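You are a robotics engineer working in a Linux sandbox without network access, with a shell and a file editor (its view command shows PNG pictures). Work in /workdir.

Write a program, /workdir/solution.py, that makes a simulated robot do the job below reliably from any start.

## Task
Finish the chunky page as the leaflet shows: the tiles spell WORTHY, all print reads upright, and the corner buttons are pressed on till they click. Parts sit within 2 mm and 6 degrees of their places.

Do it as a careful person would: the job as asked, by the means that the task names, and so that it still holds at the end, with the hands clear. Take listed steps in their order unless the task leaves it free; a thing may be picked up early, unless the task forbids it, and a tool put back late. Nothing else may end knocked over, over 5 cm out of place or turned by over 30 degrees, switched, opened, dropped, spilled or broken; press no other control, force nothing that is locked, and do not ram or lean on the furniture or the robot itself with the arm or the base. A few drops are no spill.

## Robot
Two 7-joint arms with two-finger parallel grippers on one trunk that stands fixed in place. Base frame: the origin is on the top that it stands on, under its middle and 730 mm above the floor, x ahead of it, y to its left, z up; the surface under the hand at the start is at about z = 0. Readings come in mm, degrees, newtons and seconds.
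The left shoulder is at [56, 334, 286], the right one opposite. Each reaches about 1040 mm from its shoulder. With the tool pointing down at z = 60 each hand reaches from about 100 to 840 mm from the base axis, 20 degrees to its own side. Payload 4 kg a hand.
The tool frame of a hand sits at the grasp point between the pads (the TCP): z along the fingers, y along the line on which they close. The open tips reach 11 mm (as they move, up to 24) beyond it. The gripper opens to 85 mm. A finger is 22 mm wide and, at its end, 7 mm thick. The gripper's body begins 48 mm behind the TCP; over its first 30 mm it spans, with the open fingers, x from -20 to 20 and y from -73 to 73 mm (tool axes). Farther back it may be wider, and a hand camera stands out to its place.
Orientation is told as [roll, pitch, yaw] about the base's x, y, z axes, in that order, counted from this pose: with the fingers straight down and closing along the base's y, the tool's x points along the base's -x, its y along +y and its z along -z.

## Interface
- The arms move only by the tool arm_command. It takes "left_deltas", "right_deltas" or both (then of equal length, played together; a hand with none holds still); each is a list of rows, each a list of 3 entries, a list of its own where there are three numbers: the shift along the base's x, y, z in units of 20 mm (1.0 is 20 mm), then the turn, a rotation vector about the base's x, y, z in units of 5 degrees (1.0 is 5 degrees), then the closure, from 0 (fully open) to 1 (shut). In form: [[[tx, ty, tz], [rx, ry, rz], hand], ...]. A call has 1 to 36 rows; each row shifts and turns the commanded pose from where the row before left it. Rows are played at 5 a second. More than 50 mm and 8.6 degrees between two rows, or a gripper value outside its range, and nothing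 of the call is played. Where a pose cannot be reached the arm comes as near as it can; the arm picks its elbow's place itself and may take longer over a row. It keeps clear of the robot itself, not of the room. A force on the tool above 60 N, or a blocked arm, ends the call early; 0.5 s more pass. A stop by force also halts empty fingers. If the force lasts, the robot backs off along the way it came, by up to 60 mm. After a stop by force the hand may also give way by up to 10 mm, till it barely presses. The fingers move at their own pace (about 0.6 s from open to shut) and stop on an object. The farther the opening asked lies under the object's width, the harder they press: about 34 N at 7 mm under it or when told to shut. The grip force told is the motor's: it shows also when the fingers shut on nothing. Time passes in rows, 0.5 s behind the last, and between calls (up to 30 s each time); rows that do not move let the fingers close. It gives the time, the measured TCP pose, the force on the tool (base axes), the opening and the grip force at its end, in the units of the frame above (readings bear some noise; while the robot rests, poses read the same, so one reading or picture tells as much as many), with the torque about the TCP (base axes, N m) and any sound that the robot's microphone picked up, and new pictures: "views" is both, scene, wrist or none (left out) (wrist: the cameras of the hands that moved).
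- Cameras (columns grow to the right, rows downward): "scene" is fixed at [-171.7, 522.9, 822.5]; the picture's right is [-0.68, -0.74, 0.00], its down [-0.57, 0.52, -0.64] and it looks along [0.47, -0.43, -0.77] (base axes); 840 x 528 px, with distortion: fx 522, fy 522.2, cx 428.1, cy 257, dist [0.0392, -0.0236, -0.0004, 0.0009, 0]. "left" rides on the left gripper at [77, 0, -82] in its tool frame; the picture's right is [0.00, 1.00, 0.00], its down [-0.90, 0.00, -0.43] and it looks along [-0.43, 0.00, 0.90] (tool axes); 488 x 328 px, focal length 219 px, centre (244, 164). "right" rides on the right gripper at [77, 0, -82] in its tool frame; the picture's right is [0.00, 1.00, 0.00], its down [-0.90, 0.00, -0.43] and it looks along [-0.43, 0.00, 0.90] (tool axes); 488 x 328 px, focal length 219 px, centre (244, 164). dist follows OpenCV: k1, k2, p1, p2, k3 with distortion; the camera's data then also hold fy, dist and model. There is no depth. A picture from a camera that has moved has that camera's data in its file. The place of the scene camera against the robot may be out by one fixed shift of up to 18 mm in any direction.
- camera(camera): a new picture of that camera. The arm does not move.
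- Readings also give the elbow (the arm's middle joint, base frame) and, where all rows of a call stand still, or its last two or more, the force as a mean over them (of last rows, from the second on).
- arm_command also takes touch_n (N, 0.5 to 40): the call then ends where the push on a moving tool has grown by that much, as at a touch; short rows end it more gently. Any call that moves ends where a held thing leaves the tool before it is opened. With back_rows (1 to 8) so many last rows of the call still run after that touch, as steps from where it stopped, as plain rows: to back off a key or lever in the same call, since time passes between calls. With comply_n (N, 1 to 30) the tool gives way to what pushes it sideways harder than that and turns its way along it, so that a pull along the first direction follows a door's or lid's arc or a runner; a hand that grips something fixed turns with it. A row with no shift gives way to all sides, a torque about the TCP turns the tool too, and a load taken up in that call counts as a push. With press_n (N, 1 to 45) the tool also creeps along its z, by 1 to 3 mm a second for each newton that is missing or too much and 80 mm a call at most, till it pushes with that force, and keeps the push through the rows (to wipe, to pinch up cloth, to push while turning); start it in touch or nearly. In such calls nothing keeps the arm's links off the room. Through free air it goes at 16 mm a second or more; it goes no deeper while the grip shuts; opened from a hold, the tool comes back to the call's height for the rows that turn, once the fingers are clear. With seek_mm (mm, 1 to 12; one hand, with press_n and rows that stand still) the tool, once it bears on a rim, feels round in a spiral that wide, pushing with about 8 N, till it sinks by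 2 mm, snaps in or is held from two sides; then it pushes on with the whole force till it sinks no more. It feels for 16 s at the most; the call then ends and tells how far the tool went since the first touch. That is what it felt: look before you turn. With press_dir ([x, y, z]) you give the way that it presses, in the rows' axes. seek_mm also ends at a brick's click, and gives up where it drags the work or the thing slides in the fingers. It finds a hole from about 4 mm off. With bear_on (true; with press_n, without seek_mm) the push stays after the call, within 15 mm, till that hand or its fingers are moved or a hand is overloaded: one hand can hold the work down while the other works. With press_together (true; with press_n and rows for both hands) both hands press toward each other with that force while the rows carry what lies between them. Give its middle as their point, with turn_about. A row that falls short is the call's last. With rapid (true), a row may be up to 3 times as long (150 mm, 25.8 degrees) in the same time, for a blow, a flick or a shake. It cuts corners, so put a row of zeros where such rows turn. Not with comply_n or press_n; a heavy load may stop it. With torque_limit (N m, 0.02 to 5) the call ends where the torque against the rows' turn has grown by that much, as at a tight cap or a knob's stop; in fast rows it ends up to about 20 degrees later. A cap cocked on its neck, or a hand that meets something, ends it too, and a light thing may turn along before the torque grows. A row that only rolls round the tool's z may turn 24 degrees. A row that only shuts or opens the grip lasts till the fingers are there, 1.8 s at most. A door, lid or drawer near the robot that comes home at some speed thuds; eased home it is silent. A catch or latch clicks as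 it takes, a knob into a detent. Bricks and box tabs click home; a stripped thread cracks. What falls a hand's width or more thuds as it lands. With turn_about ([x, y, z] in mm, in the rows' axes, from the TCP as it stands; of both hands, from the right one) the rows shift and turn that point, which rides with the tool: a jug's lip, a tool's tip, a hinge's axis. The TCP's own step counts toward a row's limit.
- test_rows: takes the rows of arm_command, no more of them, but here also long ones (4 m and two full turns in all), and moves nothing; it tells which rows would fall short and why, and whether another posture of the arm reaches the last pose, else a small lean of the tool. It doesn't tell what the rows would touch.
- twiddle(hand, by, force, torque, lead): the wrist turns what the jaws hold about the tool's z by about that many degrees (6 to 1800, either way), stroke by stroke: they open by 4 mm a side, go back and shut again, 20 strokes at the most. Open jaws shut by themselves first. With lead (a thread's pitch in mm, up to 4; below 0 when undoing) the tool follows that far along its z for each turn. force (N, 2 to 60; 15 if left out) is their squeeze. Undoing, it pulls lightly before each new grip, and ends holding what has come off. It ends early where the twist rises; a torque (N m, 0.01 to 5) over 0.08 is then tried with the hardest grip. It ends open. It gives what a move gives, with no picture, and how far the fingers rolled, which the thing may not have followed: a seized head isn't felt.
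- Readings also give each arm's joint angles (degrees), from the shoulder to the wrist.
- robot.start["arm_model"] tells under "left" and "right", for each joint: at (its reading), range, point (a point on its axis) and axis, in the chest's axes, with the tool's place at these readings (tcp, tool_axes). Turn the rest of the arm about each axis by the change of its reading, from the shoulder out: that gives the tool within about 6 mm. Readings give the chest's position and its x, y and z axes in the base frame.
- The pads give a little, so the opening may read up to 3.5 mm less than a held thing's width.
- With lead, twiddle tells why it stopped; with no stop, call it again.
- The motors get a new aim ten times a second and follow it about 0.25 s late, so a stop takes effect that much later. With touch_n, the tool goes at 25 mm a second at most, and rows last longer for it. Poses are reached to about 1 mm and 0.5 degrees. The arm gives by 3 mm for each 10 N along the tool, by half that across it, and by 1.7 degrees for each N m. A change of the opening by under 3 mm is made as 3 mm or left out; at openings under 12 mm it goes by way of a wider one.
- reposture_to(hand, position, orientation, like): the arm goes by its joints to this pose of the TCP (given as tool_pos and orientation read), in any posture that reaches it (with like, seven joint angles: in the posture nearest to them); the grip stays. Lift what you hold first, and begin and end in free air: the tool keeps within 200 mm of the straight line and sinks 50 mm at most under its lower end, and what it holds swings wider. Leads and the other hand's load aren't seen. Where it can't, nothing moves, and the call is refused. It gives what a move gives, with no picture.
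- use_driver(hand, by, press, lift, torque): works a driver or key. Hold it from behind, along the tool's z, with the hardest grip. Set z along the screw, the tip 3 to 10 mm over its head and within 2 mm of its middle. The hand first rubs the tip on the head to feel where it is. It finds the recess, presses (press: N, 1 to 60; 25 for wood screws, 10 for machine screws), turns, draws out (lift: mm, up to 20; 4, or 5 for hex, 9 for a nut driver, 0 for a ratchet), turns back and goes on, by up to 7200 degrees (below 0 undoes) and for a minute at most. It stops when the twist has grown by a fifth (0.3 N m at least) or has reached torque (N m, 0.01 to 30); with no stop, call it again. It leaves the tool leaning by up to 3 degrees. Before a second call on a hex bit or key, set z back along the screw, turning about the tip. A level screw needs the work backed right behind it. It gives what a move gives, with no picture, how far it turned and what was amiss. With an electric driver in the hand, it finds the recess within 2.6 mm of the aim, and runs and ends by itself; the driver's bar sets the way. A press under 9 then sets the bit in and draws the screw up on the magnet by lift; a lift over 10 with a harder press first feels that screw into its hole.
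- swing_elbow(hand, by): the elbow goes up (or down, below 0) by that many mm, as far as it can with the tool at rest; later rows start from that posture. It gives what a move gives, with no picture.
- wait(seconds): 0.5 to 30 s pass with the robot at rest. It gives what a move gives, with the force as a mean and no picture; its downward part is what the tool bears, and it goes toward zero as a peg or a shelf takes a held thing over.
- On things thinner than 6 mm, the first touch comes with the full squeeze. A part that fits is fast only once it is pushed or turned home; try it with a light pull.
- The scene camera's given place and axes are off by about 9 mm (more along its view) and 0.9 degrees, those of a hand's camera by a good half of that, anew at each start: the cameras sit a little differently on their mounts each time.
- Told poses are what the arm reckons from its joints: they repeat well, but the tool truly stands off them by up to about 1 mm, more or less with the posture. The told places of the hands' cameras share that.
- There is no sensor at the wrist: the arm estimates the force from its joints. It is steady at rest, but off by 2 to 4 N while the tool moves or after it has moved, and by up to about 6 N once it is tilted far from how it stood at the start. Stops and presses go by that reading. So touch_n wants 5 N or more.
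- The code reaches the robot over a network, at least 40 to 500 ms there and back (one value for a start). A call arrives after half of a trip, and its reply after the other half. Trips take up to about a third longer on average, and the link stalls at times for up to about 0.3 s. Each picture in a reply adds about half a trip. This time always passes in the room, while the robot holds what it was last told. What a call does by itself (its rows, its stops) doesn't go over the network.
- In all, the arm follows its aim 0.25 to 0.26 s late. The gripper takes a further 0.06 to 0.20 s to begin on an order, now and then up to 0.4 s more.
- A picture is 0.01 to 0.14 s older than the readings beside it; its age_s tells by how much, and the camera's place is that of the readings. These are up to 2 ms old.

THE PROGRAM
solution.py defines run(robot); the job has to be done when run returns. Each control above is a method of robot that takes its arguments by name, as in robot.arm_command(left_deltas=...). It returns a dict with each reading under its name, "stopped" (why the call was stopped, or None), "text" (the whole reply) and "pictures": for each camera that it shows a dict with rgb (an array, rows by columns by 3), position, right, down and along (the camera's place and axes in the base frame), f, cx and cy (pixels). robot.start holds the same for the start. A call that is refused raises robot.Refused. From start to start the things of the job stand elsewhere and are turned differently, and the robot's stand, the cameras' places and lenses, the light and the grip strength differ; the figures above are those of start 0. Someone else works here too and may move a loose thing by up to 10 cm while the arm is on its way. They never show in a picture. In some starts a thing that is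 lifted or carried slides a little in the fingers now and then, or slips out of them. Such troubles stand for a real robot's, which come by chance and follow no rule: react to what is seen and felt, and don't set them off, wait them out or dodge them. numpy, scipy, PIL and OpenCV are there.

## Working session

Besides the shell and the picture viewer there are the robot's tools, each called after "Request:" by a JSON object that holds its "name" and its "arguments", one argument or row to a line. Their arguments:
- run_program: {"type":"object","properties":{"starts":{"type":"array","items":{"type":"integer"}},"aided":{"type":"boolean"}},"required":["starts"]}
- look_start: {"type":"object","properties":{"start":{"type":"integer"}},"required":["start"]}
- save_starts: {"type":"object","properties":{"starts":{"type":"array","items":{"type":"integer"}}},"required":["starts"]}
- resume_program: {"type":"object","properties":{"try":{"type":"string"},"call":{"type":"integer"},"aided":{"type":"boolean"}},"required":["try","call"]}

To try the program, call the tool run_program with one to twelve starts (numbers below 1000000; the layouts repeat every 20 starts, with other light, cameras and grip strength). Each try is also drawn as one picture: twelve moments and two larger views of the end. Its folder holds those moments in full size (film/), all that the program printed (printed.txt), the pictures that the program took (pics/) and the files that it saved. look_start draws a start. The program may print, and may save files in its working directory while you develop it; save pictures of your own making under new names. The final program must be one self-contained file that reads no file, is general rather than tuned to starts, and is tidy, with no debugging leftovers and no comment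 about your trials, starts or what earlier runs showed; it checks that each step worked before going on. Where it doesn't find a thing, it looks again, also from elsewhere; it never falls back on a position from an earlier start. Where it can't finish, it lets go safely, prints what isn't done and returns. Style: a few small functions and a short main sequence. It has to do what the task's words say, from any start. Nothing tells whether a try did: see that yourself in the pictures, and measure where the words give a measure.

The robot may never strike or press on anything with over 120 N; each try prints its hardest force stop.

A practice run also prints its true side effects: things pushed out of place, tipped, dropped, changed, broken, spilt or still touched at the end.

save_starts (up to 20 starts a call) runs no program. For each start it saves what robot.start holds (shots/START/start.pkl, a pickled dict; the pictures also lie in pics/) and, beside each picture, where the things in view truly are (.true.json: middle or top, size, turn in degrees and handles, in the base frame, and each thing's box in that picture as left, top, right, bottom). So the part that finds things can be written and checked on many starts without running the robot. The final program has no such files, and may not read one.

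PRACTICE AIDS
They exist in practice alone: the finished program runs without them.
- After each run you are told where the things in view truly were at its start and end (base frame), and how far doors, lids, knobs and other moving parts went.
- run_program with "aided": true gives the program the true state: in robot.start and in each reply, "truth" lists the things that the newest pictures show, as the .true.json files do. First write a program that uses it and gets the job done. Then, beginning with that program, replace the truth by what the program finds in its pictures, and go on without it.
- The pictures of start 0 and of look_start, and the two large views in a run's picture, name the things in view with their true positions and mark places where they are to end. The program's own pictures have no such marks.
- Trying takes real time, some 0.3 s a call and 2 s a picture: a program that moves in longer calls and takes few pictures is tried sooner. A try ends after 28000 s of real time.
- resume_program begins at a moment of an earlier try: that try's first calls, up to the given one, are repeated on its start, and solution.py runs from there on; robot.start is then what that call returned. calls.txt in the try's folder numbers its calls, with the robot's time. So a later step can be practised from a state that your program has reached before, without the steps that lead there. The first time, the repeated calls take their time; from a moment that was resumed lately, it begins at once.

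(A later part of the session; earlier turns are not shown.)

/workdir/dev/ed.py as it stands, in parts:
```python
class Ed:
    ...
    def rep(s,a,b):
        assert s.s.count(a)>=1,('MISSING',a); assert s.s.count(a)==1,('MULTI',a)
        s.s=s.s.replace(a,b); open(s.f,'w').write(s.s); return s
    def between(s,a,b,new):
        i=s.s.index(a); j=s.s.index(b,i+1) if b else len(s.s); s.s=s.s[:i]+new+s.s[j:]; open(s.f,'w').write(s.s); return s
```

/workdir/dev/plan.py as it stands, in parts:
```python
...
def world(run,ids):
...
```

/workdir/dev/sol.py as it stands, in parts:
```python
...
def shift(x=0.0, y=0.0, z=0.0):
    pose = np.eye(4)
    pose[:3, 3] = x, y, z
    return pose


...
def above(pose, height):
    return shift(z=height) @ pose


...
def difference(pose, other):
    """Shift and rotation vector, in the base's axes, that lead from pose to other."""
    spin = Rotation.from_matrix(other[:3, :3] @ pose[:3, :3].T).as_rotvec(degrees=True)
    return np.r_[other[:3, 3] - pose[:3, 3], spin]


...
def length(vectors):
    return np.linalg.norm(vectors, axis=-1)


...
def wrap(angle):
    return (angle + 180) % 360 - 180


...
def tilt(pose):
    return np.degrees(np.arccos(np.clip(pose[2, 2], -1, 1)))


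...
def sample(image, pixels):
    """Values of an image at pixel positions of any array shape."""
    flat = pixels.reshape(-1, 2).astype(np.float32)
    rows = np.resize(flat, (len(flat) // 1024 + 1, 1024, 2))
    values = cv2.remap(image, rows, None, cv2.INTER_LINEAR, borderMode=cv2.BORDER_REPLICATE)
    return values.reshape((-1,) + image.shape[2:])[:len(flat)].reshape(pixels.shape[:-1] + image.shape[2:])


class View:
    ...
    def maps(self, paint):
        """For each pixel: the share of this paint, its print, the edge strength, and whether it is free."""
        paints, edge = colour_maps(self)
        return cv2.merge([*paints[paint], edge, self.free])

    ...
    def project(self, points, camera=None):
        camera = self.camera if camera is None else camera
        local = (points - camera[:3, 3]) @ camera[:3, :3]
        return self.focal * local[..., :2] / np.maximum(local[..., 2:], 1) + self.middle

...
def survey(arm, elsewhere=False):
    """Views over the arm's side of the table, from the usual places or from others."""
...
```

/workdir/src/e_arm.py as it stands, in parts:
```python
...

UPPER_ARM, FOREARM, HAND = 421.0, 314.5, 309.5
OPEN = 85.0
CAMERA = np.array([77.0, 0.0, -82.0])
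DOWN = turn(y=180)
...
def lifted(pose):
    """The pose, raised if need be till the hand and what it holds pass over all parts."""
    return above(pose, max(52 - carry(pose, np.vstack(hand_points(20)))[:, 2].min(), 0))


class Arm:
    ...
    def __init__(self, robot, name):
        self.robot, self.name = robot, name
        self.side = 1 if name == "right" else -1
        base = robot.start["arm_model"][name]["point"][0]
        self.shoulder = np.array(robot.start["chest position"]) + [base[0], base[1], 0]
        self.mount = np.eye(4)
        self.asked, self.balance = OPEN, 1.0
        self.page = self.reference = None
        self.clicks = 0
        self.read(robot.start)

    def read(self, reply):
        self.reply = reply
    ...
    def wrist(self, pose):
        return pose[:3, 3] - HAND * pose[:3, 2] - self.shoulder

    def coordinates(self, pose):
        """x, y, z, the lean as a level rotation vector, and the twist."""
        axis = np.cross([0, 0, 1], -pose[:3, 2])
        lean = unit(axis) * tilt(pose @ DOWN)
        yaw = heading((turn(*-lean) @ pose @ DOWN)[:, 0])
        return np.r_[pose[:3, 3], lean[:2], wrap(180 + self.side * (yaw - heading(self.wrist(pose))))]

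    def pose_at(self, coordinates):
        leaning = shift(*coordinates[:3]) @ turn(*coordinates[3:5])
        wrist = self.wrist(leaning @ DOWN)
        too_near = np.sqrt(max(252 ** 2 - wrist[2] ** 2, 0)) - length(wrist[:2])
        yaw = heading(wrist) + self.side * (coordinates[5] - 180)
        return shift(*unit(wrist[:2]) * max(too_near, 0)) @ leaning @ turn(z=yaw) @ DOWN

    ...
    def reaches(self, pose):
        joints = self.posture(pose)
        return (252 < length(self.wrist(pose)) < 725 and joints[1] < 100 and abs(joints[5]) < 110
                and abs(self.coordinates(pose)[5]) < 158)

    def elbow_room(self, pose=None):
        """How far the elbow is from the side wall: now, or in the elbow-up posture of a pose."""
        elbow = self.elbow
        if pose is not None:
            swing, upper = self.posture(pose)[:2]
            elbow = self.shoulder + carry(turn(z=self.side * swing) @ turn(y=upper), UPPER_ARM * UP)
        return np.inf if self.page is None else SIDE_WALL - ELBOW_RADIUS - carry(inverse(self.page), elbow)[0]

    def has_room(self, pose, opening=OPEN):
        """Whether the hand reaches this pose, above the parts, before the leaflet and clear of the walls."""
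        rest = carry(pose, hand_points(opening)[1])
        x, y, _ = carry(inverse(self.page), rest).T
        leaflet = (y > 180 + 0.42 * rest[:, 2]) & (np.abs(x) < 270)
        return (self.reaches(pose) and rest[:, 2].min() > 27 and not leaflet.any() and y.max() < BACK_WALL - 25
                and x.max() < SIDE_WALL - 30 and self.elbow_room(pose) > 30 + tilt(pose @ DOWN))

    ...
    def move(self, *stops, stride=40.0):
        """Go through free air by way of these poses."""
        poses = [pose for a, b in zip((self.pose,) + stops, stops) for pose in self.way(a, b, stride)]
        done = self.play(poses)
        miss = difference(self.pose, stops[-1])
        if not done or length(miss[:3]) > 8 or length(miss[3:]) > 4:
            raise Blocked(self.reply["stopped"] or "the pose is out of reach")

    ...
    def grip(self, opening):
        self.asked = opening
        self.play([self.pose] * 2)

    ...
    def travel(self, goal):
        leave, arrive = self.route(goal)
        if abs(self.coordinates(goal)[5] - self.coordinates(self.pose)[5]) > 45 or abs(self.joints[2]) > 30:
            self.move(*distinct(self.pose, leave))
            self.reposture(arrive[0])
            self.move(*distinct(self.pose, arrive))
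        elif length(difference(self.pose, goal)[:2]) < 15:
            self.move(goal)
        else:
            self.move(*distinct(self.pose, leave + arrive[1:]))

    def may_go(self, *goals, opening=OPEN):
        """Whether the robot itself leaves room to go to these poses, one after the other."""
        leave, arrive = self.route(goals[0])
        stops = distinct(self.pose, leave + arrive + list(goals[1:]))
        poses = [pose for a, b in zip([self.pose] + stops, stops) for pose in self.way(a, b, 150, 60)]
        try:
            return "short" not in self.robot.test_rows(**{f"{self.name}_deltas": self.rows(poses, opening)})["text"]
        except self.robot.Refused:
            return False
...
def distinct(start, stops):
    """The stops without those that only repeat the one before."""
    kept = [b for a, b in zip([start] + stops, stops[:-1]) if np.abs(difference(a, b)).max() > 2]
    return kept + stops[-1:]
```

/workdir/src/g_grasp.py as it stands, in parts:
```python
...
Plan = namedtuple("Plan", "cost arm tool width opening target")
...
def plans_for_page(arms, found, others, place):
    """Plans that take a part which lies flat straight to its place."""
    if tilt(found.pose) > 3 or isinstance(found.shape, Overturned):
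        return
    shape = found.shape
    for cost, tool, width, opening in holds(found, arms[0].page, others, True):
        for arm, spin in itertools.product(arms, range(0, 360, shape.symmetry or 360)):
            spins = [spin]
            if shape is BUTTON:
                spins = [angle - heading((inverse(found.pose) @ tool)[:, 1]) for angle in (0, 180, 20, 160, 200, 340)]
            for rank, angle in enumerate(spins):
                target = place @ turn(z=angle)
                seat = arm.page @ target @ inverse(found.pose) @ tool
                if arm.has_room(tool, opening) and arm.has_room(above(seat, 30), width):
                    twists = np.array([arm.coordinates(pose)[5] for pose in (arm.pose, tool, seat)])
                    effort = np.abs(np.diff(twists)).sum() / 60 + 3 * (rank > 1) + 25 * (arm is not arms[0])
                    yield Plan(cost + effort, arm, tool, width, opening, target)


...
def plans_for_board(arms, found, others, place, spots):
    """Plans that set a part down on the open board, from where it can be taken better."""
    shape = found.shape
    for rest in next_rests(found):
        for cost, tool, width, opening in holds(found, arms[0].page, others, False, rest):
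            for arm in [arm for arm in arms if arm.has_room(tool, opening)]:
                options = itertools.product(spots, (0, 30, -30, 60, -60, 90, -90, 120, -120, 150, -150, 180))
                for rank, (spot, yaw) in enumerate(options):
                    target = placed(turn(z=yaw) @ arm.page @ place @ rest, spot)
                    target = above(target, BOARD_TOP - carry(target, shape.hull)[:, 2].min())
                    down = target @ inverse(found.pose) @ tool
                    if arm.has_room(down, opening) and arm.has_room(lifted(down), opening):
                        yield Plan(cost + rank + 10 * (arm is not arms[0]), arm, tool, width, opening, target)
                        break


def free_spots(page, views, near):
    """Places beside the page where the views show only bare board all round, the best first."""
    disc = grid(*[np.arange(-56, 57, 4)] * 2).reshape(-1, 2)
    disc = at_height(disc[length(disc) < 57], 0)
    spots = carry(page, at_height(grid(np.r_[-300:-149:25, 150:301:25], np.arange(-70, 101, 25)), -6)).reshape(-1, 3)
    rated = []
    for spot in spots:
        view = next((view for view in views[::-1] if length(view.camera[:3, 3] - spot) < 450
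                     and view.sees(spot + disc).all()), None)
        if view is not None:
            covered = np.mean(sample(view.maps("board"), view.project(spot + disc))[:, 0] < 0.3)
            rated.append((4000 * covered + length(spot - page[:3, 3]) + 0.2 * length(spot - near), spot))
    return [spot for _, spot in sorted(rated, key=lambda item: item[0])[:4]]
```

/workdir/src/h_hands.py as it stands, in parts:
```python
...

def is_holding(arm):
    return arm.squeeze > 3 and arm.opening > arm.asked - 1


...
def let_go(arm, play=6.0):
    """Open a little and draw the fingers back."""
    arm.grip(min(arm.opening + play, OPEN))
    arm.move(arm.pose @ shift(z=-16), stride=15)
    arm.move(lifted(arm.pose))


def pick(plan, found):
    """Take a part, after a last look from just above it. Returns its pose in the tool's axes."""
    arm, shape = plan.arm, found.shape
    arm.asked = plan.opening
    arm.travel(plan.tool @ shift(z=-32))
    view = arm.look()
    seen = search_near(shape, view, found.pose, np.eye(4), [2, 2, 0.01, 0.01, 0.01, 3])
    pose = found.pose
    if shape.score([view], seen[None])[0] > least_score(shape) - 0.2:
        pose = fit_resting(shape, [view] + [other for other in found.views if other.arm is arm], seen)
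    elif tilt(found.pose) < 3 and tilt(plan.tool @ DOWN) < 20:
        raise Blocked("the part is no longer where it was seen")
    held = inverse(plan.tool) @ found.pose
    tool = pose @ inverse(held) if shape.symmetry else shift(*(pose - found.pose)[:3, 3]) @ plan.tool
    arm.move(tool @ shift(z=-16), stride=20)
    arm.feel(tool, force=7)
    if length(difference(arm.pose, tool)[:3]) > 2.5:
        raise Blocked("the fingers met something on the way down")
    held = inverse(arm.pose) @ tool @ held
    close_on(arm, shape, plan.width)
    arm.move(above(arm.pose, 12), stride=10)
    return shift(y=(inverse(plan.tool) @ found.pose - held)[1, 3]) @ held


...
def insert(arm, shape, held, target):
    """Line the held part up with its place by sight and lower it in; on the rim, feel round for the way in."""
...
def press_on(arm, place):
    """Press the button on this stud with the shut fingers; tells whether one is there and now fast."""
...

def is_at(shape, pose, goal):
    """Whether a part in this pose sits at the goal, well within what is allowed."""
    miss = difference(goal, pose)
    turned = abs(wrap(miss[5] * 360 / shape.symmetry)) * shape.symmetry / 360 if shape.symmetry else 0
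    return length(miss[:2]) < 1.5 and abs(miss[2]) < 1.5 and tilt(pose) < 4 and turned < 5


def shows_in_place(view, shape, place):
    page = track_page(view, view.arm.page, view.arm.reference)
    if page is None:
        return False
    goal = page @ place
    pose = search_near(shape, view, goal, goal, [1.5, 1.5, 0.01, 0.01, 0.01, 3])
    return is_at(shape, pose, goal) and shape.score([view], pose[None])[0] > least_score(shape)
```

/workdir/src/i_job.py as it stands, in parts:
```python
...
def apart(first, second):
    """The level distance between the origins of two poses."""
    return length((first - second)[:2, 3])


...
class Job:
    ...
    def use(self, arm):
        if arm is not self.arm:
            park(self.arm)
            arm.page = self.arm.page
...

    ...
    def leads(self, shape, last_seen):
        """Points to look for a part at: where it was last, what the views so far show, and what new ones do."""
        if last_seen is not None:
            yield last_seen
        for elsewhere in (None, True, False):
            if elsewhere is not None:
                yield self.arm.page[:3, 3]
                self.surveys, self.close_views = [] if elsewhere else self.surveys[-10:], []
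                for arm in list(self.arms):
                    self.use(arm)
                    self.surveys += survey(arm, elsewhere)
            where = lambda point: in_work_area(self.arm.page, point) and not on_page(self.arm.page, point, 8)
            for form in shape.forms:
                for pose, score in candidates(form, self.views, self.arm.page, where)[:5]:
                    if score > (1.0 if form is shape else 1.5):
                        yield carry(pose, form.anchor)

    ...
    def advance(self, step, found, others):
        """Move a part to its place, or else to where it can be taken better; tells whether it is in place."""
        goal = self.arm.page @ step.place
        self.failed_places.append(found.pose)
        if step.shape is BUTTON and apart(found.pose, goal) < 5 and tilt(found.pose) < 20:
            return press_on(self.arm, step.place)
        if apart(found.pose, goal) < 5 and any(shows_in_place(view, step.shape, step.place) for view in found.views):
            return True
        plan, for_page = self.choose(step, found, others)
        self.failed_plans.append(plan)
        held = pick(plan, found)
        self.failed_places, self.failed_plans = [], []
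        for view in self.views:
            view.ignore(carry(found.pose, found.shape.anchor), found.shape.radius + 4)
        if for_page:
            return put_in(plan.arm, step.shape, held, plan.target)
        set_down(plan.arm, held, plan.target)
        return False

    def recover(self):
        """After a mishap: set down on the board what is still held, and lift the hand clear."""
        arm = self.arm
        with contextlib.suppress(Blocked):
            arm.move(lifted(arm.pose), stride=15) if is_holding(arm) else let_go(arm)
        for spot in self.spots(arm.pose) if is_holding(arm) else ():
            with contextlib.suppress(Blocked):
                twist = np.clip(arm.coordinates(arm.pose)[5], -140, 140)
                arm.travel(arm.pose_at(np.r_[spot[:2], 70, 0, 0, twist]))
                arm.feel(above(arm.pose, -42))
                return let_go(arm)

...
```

```bash
cd /workdir && python - <<'E'
import sys; sys.path.insert(0,'dev')
from ed import Ed
e=Ed('e_arm.py')
e.rep('np.sqrt(max(252 ** 2 - wrist[2] ** 2, 0))','np.sqrt(max((NEAREST - 4) ** 2 - wrist[2] ** 2, 0))')
e.rep('(252 < length(self.wrist(pose)) < 725','(NEAREST < length(self.wrist(pose)) < FARTHEST')
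e.rep('UPPER_ARM, FOREARM, HAND = 421.0, 314.5, 309.5\n','UPPER_ARM, FOREARM, HAND = 421.0, 314.5, 309.5\nNEAREST, FARTHEST = 254.0, 725.0  # of the wrist from the shoulder\n')
e.rep('''        self.clicks = 0
        self.read(robot.start)
''','''        self.clicks = 0
        self.read(robot.start)
        self.way_in = [self.pose]
''')
e.rep('''            self.move(*distinct(self.pose, leave + arrive[1:]))

''','''            self.move(*distinct(self.pose, leave + arrive[1:]))
        self.way_in = arrive[1:]

    def back_out(self):
        """Leave the work the way that the hand came."""
        came_here = length(difference(self.pose, self.way_in[-1])[:3]) < 80
        stops = self.way_in[::-1] if came_here else [lifted(self.pose)]
        self.move(*distinct(self.pose, stops), stride=20)

''')
e.rep('''    def has_room(self, pose, opening=OPEN):''','''    def cramped(self, pose):
        """Whether this pose lies close by the other arm's base."""
        return length(pose[:2, 3] - self.shoulder[:2] * [1, -1]) < 150

    def has_room(self, pose, opening=OPEN):''')
e=Ed('g_grasp.py')
e.rep('''if arm.has_room(tool, opening) and arm.has_room(above(seat, 30), width):''','''if arm.has_room(tool, opening) and all(arm.has_room(above(seat, z), width) for z in (0, 30)):''')
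e.rep('''                    yield Plan(cost + effort, arm,''','''                    yield Plan(cost + effort + 20 * arm.cramped(tool), arm,''')
e.rep('''                        yield Plan(cost + rank + 10 * (arm is not arms[0]), arm, tool, width, opening, target)
''','''                        effort = rank + 10 * (arm is not arms[0]) + 20 * arm.cramped(tool)
                        yield Plan(cost + effort, arm, tool, width, opening, target)
''')
e.rep('''        if view is not None:
            covered = np.mean(sample(view.maps("board"), view.project(spot + disc))[:, 0] < 0.3)
            rated.append(''','''        covered = np.mean(sample(view.maps("board"), view.project(spot + disc))[:, 0] < 0.3) if view else 0.1
        rated.append(''')
e=Ed('h_hands.py')
e.rep('''    arm.move(above(arm.pose, 12), stride=10)
    return shift(y=''','''    back = arm.pose @ shift(z=-APPROACH)
    arm.move(above(arm.pose, 10), above(back, max(arm.pose[2, 3] + 28 - back[2, 3], 0)), stride=12)
    return shift(y=''')
e.rep('arm.travel(plan.tool @ shift(z=-32))','arm.travel(plan.tool @ shift(z=-APPROACH))')
e.rep('''def is_holding(arm):''','''APPROACH = 32.0


def is_holding(arm):''')
e.between('def is_at(','def shows_in_place','''def is_at(shape, pose, goal, reach):
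    """Whether a part in this pose lies level at the goal, the right way round and within reach of it."""
    miss = difference(goal, pose)
    turned = abs(wrap(miss[5] * 360 / shape.symmetry)) * shape.symmetry / 360 if shape.symmetry else 0
    return length(miss[:2]) < reach and abs(miss[2]) < 2 and tilt(pose) < 4 and turned < 3 * reach


''')
e.rep('is_at(shape, pose, goal) and','is_at(shape, pose, goal, 2) and')
e=Ed('i_job.py')
e.rep('shift(z=-32)','shift(z=-APPROACH)')
e.rep('''            return press_on(self.arm, step.place)
        if apart(found.pose, goal) < 5 and any(shows_in_place(view, step.shape, step.place) for view in found.views):
''','''            self.use(max(self.arms, key=lambda arm: min(length(goal[:2, 3] - arm.shoulder[:2]), 280)))
            return press_on(self.arm, step.place)
        if is_at(step.shape, found.pose, goal, 4) and any(
                shows_in_place(view, step.shape, step.place) for view in found.views):
''')
e.rep('''                self.surveys, self.close_views = [] if elsewhere else self.surveys[-10:], []
                for arm in list(self.arms):
                    self.use(arm)
                    self.surveys += survey(arm, elsewhere)
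''','''                views = [] if elsewhere else self.surveys[-10:]
                for arm in list(self.arms):
                    self.use(arm)
                    views += survey(arm, elsewhere)
                self.surveys, self.close_views = views, []
''')
e.rep('''            arm.move(lifted(arm.pose), stride=15) if is_holding(arm) else let_go(arm)
''','''            if not is_holding(arm):
                arm.grip(min(arm.opening + 6, OPEN))
            arm.back_out()
''')
E
dev/mk.sh; grep -n "def recover" -A14 src/i_job.py; cd dev; python - <<'E'
from data import *
from plan import world
rows=[]
for run in sorted(glob.glob('/workdir/runs/019*')):
    J,_,D=world(os.path.basename(run),[1]); a=[x for x in J.arms if x.name=='right'][0]
    prev=None
    for t,k,n,p,o,j,el in D['trace']:
        T=shift(*p); T[:3,:3]=Rotation.from_euler('xyz',o,degrees=True).as_matrix(); T=T@DOWN; a.elbow=np.array(el)
        dev=a.elbow_room(T)-a.elbow_room()
        if prev is not None and k=='arm_command':
            c=a.coordinates(T)-a.coordinates(prev[0]); rows.append((round(dev-prev[1]),round(dev),run[-2:],round(t),n,round(length(c[:3])),round(length(c[3:5])),round(c[5]),round(tilt(T@DOWN)),round(a.elbow_room()),j[2]))
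        prev=T,dev
for r in sorted(rows)[::-1][:25]: print(r)
E
```

```text
196:    def recover(self):
197-        """After a mishap: set down on the board what is still held, and lift the hand clear."""
198-        arm = self.arm
199-        with contextlib.suppress(Blocked):
200-            if not is_holding(arm):
201-                arm.grip(min(arm.opening + 6, OPEN))
202-            arm.back_out()
203-        for spot in self.spots(arm.pose) if is_holding(arm) else ():
204-            with contextlib.suppress(Blocked):
205-                twist = np.clip(arm.coordinates(arm.pose)[5], -140, 140)
206-                arm.travel(arm.pose_at(np.r_[spot[:2], 70, 0, 0, twist]))
207-                arm.feel(above(arm.pose, -42))
208-                return let_go(arm)
209-
210-    def finish(self, step):
(55, 61, '39', 431, 12, 309, 1, 42, 1, 307, -26.4)
(50, 60, '39', 374, 14, 353, 0, 44, 0, 320, -26.7)
(38, 41, '36', 781, 9, 321, 0, 0, 0, 268, -16.7)
(35, 21, '38', 1910, 7, 236, 0, 0, 0, 427, -23.2)
(34, 38, '38', 1720, 12, 391, 0, 0, 0, 241, -32.3)
(34, 29, '36', 596, 6, 188, 0, 0, 0, 465, -32.1)
(33, 38, '38', 454, 12, 394, 0, 0, 0, 243, -32.7)
(33, 24, '38', 1471, 5, 187, 15, 0, 0, 417, -28.4)
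(31, 9, '35', 767, 7, 24, 15, 11, 0, 112, -1.1)
(30, 36, '36', 966, 16, 365, 0, 24, 0, 403, -15.9)
(30, 32, '38', 1746, 10, 344, 0, 0, 0, 270, -17.0)
(30, 32, '38', 479, 10, 344, 1, -1, 1, 271, -16.9)
(29, 33, '38', 273, 14, 480, 0, 1, 0, 348, -17.2)
(28, 29, '38', 1537, 14, 480, 0, 0, 0, 352, -14.6)
(27, 33, '36', 27, 11, 338, 0, 12, 0, 375, -16.2)
(27, 22, '38', 214, 5, 188, 15, 0, 0, 422, -22.9)
(26, -26, '38', 516, 8, 213, 0, 0, 0, 341, 14.4)
(25, 29, '29', 809, 19, 468, 0, 43, 0, 327, -22.6)
(25, 16, '39', 867, 16, 450, 1, 11, 0, 403, -11.6)
(23, 29, '38', 665, 7, 227, 0, -1, 0, 186, -19.4)
(21, 24, '36', 410, 23, 766, 0, 0, 0, 543, -28.6)
(20, -8, '38', 716, 8, 211, 1, 0, 0, 321, 6.1)
(19, 0, '35', 920, 15, 424, 0, -2, 0, 347, 1.0)
(17, -3, '46', 895, 10, 273, 0, 1, 0, 355, 5.2)
(16, 25, '39', 692, 13, 428, 0, 1, 0, 357, -15.2)
```

```bash
cd /workdir; ls; ls src dev runs | head -150; wc -l src/*.py; cat dev/mk.sh
```

```text
dev
pics
runs
shots
solution.py
src
start0
dev:
a.png
b.png
c.png
cal.pkl
cal1.pkl
collect.py
data.py
ed.py
fit0.pkl
fit1.pkl
hand.py
lib0.py
lib1.py
m0.png
m1.png
mk.sh
pg.py
plan.py
rec.py
ref.pkl
slides.py
sol.py
sum.py
sv0.pkl
sv1.pkl
t1.py
t10.py
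t11.py
t12.py
t13.py
t14.py
t15.py
t16.py
t17.py
t2.py
t20.py
t21.py
t22.py
t23.py
t24.py
t25.py
t26.py
t27.py
t28.py
t29.py
t3.py
t30.py
t31.py
t32.py
t4.py
t5.py
t6.py
t7.py
t8.py
t9.py
topple.py
topple_full.py
truth.py

runs:
002_start8
003_start0
004_start1
005_start1
006_start1
007_start1
008_start1
008_start13
008_start27
009_start0
010_start10
010_start11
010_start12
010_start13
010_start14
010_start17
010_start2
010_start3
010_start4
010_start5
010_start7
010_start8
011_start21
012_start1
012_start6
012_start9
013_start19
013_start26
013_start49
014_start19
014_start26
015_start19
016_start26
017_start20
017_start22
017_start23
017_start28
017_start31
017_start32
018_start24
018_start25
018_start33
018_start34
018_start40
018_start47
019_start29
019_start35
019_start36
019_start38
019_start39
019_start46

src:
a_base.py
b_view.py
c_page.py
d_parts.py
e_arm.py
f_setup.py
g_grasp.py
h_hands.py
i_job.py
z_run.py
  109 src/a_base.py
   83 src/b_view.py
  148 src/c_page.py
  350 src/d_parts.py
  251 src/e_arm.py
   94 src/f_setup.py
  162 src/g_grasp.py
  148 src/h_hands.py
  253 src/i_job.py
   18 src/z_run.py
 1616 total
#!/bin/bash
cd /workdir; cat src/[a-z]_*.py > dev/sol.py; cat dev/sol.py dev/rec.py $1 > solution.py; cd /tmp; python -c "import sys; sys.path.insert(0,'/workdir'); import solution"
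```

```bash
cd /workdir; cat src/a_base.py src/b_view.py src/c_page.py
```

```text
"""Finish the chunky page: six letter tiles, the plaque, three butterflies and four buttons.

Both hand cameras are calibrated on the page's pockets. Each part is then found by fitting its
shape to hand-camera pictures, picked up, lined up with its place by sight, put in and checked.
Lengths are in mm, angles in degrees, and a pose is a 4x4 matrix.
"""
import contextlib
import functools
import itertools
import re
from collections import namedtuple

import cv2
import numpy as np
from scipy.spatial import ConvexHull
from scipy.spatial.transform import Rotation

BOARD_TOP = 8.0
PAGE_TOP = 14.0
PAGE_HALF = np.array([74.0, 105.0])
POCKET_DEPTH = 4.0


# ---------------------------------------------------------------- geometry

def turn(x=0.0, y=0.0, z=0.0):
    """The pose that only turns, by this rotation vector."""
    pose = np.eye(4)
    pose[:3, :3] = cv2.Rodrigues(np.radians([x, y, z]))[0]
    return pose


def shift(x=0.0, y=0.0, z=0.0):
    pose = np.eye(4)
    pose[:3, 3] = x, y, z
    return pose


def placed(pose, position):
    """The same orientation at another position."""
    return shift(*(position - pose[:3, 3])) @ pose


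def above(pose, height):
    return shift(z=height) @ pose


def nudged(pose, change):
    """The pose shifted and turned in its own axes."""
    return pose @ shift(*change[:3]) @ turn(*change[3:6])


def difference(pose, other):
    """Shift and rotation vector, in the base's axes, that lead from pose to other."""
    spin = Rotation.from_matrix(other[:3, :3] @ pose[:3, :3].T).as_rotvec(degrees=True)
    return np.r_[other[:3, 3] - pose[:3, 3], spin]


def carry(pose, points):
    return np.asarray(points) @ pose[:3, :3].T + pose[:3, 3]


def inverse(pose):
    return np.linalg.inv(pose)


def length(vectors):
    return np.linalg.norm(vectors, axis=-1)


def unit(vectors):
    return vectors / np.maximum(length(vectors)[..., None], 1e-9)


def wrap(angle):
    return (angle + 180) % 360 - 180


def heading(vector):
    return np.degrees(np.arctan2(vector[1], vector[0]))


def tilt(pose):
    return np.degrees(np.arccos(np.clip(pose[2, 2], -1, 1)))


def at_height(points, z):
    points = np.asarray(points, float)
    return np.concatenate([points, np.full(points.shape[:-1] + (1,), z)], axis=-1)


def grid(xs, ys):
    return np.stack(np.meshgrid(xs, ys), axis=-1)


def solve(misfit, prior, size, scale, rounds=3):
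    """Robust Gauss-Newton from zero; misfit(x) may hold outliers beyond scale, prior(x) not."""
    x = np.zeros(size)
    both = lambda y: np.r_[misfit(y) / scale, prior(y)]
    start, count = both(x), len(misfit(x))
    slopes = np.stack([both(step) - start for step in np.eye(size) * 0.01], axis=1) / 0.01
    for _ in range(2 * rounds):
        error = start + slopes @ x
        weight = np.ones(len(error))
        weight[:count] = 1 / np.sqrt(1 + error[:count] ** 2)
        x = np.linalg.lstsq(slopes * weight[:, None], -start * weight, rcond=None)[0]
    return x


# ---------------------------------------------------------------- pictures

def sample(image, pixels):
    """Values of an image at pixel positions of any array shape."""
    flat = pixels.reshape(-1, 2).astype(np.float32)
    rows = np.resize(flat, (len(flat) // 1024 + 1, 1024, 2))
    values = cv2.remap(image, rows, None, cv2.INTER_LINEAR, borderMode=cv2.BORDER_REPLICATE)
    return values.reshape((-1,) + image.shape[2:])[:len(flat)].reshape(pixels.shape[:-1] + image.shape[2:])


class View:
    """A picture, the camera's pose, and which of its pixels the fingers leave free."""

    def __init__(self, picture, arm=None):
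        self.told = np.eye(4)
        self.told[:3] = np.stack([picture[key] for key in ("right", "down", "along", "position")], axis=1)
        self.arm = arm
        self.camera, self.tool = (self.told, None) if arm is None else (self.told @ arm.mount, arm.pose)
        self.focal = picture["f"]
        self.middle = np.array([picture["cx"], picture["cy"]]) - 0.5
        self.rgb = picture["rgb"].astype(np.float32) / 255
        self.light = cv2.GaussianBlur(self.rgb ** 2.2, (0, 0), 0.6)
        self.free = np.pad(np.ones(np.array(self.rgb.shape[:2]) - 4, np.float32), 2)
        for side in (-1, 1) if arm else ():
            tip = tip_reach(arm.opening)
            corners = [(x * half, side * (arm.opening / 2 + y), z) for x in (-1, 1) for half, y, z in
                       ((12, -1, tip + 1), (12, 10, tip + 1), (13, -1, tip - 40), (20, 24, tip - 25), (22, 50, -40))]
            outline = cv2.convexHull(self.project(carry(self.tool, corners)).astype(np.int32))
            cv2.fillConvexPoly(self.free, outline, 0)
            cv2.polylines(self.free, [outline], True, 0, 7)

    def maps(self, paint):
        """For each pixel: the share of this paint, its print, the edge strength, and whether it is free."""
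        paints, edge = colour_maps(self)
        return cv2.merge([*paints[paint], edge, self.free])

    def ignore(self, point, radius):
        """Leave out what was seen about this point."""
        depth = (point - self.camera[:3, 3]) @ self.camera[:3, 2]
        if depth > 50:
            cv2.circle(self.free, self.project(point).astype(int).tolist(), int(radius * self.focal / depth), 0, -1)

    def project(self, points, camera=None):
        camera = self.camera if camera is None else camera
        local = (points - camera[:3, 3]) @ camera[:3, :3]
        return self.focal * local[..., :2] / np.maximum(local[..., 2:], 1) + self.middle

    def unproject(self, pixels, z):
        """Where the rays through these pixels meet the level z."""
        rays = at_height((pixels - self.middle) / self.focal, 1) @ self.camera[:3, :3].T
        return self.camera[:3, 3] + rays * (z - self.camera[2, 3]) / np.minimum(rays[..., 2:], -1e-3)

    def sees(self, points):
        return sample(self.free, self.project(points)) > 0.99

    def across(self, points, tangents, outward):
        """Pixels of edge points, and the outward directions across the edges there."""
        pixels = self.project(points)
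        normals = unit(self.project(points + 0.1 * tangents) - pixels)[..., ::-1] * [1, -1]
        sign = np.sign(np.sum((self.project(points + 0.1 * outward) - pixels) * normals, axis=-1))
        return pixels, normals * np.where(sign < 0, -1, 1)[..., None]

    def snap(self, pixels, normals, reach, inside, bounded):
        """Offsets to the likeliest edges along the normals, and those edges' contrast.

        Where bounded is set, the edge is one at which the map inside falls off."""
        steps = np.arange(-reach - 1, reach + 1.01, 0.5)
        lines = pixels[:, None] + steps[:, None] * normals[:, None]
        sideways = normals[:, None, ::-1] * [1, -1]
        profile = sum(sample(self.light, lines + k * sideways) for k in (-1, 0, 1)) / 3
        slope = length(profile[:, 2:] - profile[:, :-2])
        contrast = slope / np.sqrt(length(profile[:, 1:-1]) + 0.02)
        within = sample(inside, lines[:, 1:-1] - 1.5 * normals[:, None])
        beyond = sample(inside, lines[:, 1:-1] + 1.5 * normals[:, None])
        fitting = np.where(bounded[:, None], np.clip(within - beyond, 0, 1), np.minimum(within, beyond))
        merit = np.sqrt(contrast) * (0.12 + fitting) * np.exp(-0.5 * (steps[1:-1] / reach) ** 2)
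        peak = (slope[:, 1:-1] >= slope[:, :-2]) & (slope[:, 1:-1] > slope[:, 2:])
        best, row = np.argmax(merit[:, 1:-1] * peak, axis=1) + 1, np.arange(len(pixels))
        before, top, after = (slope[row, best + k] for k in (-1, 0, 1))
        fraction = np.clip(0.5 * (before - after) / np.minimum(before - 2 * top + after, -1e-6), -1, 1)
        return steps[best + 1] + 0.5 * fraction, contrast[row, best] * peak[row, best - 1]


# ---------------------------------------------------------------- the page

# Pockets, in the page's axes (x to the reader's right, y up): x, y, turn, upper width, lower width, height.
POCKETS = [(22.7 * (k - 2.5), 59.9, 0, 20.1, 20.1, 23.1) for k in range(6)] + [
    (24.0, -12.0, -4, 55.1, 55.1, 73.1), (-38.0, 12.0, 20, 23.1, 12.9, 19.6),
    (-35.9, -46.1, -20, 17.5, 9.5, 14.8), (12.1, -76.9, 10, 20.1, 11.1, 16.7)]
STUDS = [(-58.0, 89.0), (58.0, 89.0), (-58.0, -89.0), (58.0, -89.0)]
PRINT_GRID = at_height(grid(np.arange(-76, 76.1, 0.5), np.arange(-107, 107.1, 0.5)), 0)


def trapezoid(x, y, angle, upper, lower, height):
    corners = np.array([(-lower, -height), (lower, -height), (upper, height), (-upper, height)]) / 2
    return carry(shift(x, y) @ turn(z=angle), at_height(corners, 0))[:, :2]


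def along_outline(polygon, spacing, margin):
    """Points on an anticlockwise polygon's sides, with the sides' directions and outward normals."""
    points, tangents = [], []
    for start, end in zip(polygon, np.roll(polygon, -1, axis=0)):
        size = length(end - start)
        count = int(max(size - 2 * margin, 0) / spacing) + 1
        inset = margin / size if count > 1 else 0.5
        points.append(start + np.outer(np.linspace(inset, 1 - inset, count), end - start))
        tangents.append(np.tile(unit(end - start), (count, 1)))
    points, tangents = at_height(np.vstack(points), 0), at_height(np.vstack(tangents), 0)
    return points, tangents, np.cross(tangents, [0, 0, 1])


POCKET_EDGES = [np.vstack(item) for item in zip(*(along_outline(trapezoid(*p), 2.5, 2) for p in POCKETS))]
POCKET_EDGES = [item[np.abs(POCKET_EDGES[0][:, 0]) < 66] for item in POCKET_EDGES]


def search_pattern(view, image, level, layers, half):
    """How well, and in which pose, flat layers of (outline, shade) show in one of a view's images."""
    xs, ys = np.arange(-60, 660, 2.0), np.arange(-660, 760, 2.0)
    points = at_height(grid(xs, ys), level)
    flat = np.where(view.sees(points), sample(np.float32(image), view.project(points)), np.float32(0.3))
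    best = (0.0, np.eye(4))
    for yaw in range(-180, 180, 4):
        pattern = np.full((2 * half + 1,) * 2, 0.3, np.float32)
        for outline, shade in layers:
            corners = carry(turn(z=yaw), at_height(outline, 0))[:, :2] / 2 + half
            cv2.fillConvexPoly(pattern, np.int32(corners * 16), shade, shift=4)
        _, match, _, (column, row) = cv2.minMaxLoc(cv2.matchTemplate(flat, pattern, cv2.TM_CCOEFF_NORMED))
        if match > best[0]:
            best = (match, shift(xs[column + half], ys[row + half], level) @ turn(z=yaw))
    return best


def search_page(view):
    layers = [(trapezoid(0, 0, 0, 148, 148, 210), 1.0)] + [(trapezoid(*pocket), 0.25) for pocket in POCKETS]
    return search_pattern(view, view.rgb[..., 0], PAGE_TOP, layers, 65)


def pocket_edges(view, page, reach):
    """Pocket edges that a view shows: their points on the page, their pixels and their normals."""
    points, tangents, outward = POCKET_EDGES
    world = carry(page, points)
    pixels, normals = view.across(world, tangents @ page[:3, :3].T, outward @ page[:3, :3].T)
    red = view.rgb[..., 0]
    dark = np.clip(2.2 - 2.5 * red / np.percentile(sample(red, pixels), 90), 0, 1).astype(np.float32)
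    offsets, contrast = view.snap(pixels, normals, reach, dark, np.ones(len(points), bool))
    good = (contrast > 0.08) & view.sees(world)
    return points[good], (pixels + offsets[:, None] * normals)[good], normals[good]


def edge_misfit(view, pose, edges, camera=None):
    points, pixels, normals = edges
    return np.sum((view.project(carry(pose, points), camera) - pixels) * normals, axis=1)


def fit_pockets(view, page):
    """The page's pose in one view, from a rough one, and the pocket edges that it rests on."""
    for reach in (8, 6, 4, 3, 2, 2):
        edges = pocket_edges(view, page, reach)
        change = solve(lambda x: edge_misfit(view, nudged(page, x), edges),
                       lambda x: x / [4, 4, 4, 0.5, 0.5, 2], 6, reach / 5)
        page = nudged(page, change)
    return page, edges


def calibrate(views):
    """Camera mount and page pose that explain the pockets in all views, and the share of edges that agree."""
    pages, found = zip(*(fit_pockets(view, search_page(view)[1]) for view in views))
    page, mount = pages[0], np.eye(4)

    def misfit(x):
        return np.concatenate([edge_misfit(view, nudged(page, x), edges, view.told @ nudged(mount, x[6:]))
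                               for view, edges in zip(views, found)])

    def prior(x):
        moved = nudged(page, x)
        return np.r_[(moved[2, 3] - PAGE_TOP) / 0.1, moved[:2, 2] / 0.0005,
                     difference(np.eye(4), nudged(mount, x[6:])) / np.repeat([8, 0.6], 3)]

    for scale in (4, 2, 1, 0.4, 0.4):
        change = solve(misfit, prior, 12, scale)
        page, mount = nudged(page, change), nudged(mount, change[6:])
    for view in views:
        view.camera = view.told @ mount
    return mount, page, np.sum(np.abs(misfit(np.zeros(12))) < 1) / (len(views) * len(POCKET_EDGES[0]))


def levelled(page):
    return shift(*page[:2, 3], PAGE_TOP) @ turn(z=heading(page[:, 0]))


def page_print(view, page):
    """The page as a view shows it, laid flat at two pixels to the mm, and where it is visible."""
    world = carry(page, PRINT_GRID)
    return sample(np.sqrt(view.light[..., 1] + view.light[..., 2]), view.project(world)), view.sees(world)


def track_page(view, page, reference):
    """The page's exact pose in a view, by patches of its print; None if too few are seen."""
    pattern, known = reference
    slopes = np.stack(np.gradient(cv2.GaussianBlur(pattern, (0, 0), 1))[::-1], axis=-1)
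    for reach in (10, 4, 3):
        flat, seen = page_print(view, page)
        flat = np.pad(flat, reach, mode="edge")
        found = []
        for row, column in itertools.product(range(0, 404, 13), range(0, 280, 13)):
            box = np.s_[row:row + 26, column:column + 26]
            point = PRINT_GRID[box].mean(axis=(0, 1))
            if not (seen[box].all() and known[box].all()) or length(point[:2] - STUDS).min() < 14:
                continue
            around = flat[row:row + 26 + 2 * reach, column:column + 26 + 2 * reach]
            match = cv2.matchTemplate(around, pattern[box], cv2.TM_CCOEFF_NORMED)
            _, top, _, (x, y) = cv2.minMaxLoc(match)
            if top < 0.75 or not (0 < x < 2 * reach and 0 < y < 2 * reach):
                continue
            low, high = match[[y, y - 1], [x - 1, x]], match[[y, y + 1], [x + 1, x]]
            offset = np.array([x, y]) - reach + 0.5 * (low - high) / np.minimum(low + high - 2 * top, -1e-6)
            strengths, ways = np.linalg.eigh(np.einsum("ijk,ijl->kl", slopes[box], slopes[box]))
            found += [(point, point + at_height(offset / 2, 0), at_height(way, 0))
                      for way, strength in zip(ways.T, strengths) if strength > 0.2 * strengths[1]]
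        if len(found) < 20:
            return None
        points, shown, ways = (np.array(item) for item in zip(*found))
        pixels, normals = view.across(carry(page, shown), np.cross(ways, [0, 0, 1]) @ page[:3, :3].T,
                                      ways @ page[:3, :3].T)
        misfit = lambda x: np.sum((view.project(carry(nudged(page, x), points)) - pixels) * normals, axis=1)
        change = solve(misfit, lambda x: x / [4, 4, 1.5, 0.3, 0.3, 1], 6, reach / 10, rounds=6)
        agreeing = np.sum(np.abs(misfit(change)) < 0.7)
        page = nudged(page, change)
    return page if agreeing >= max(18, 0.4 * len(found)) else None
```

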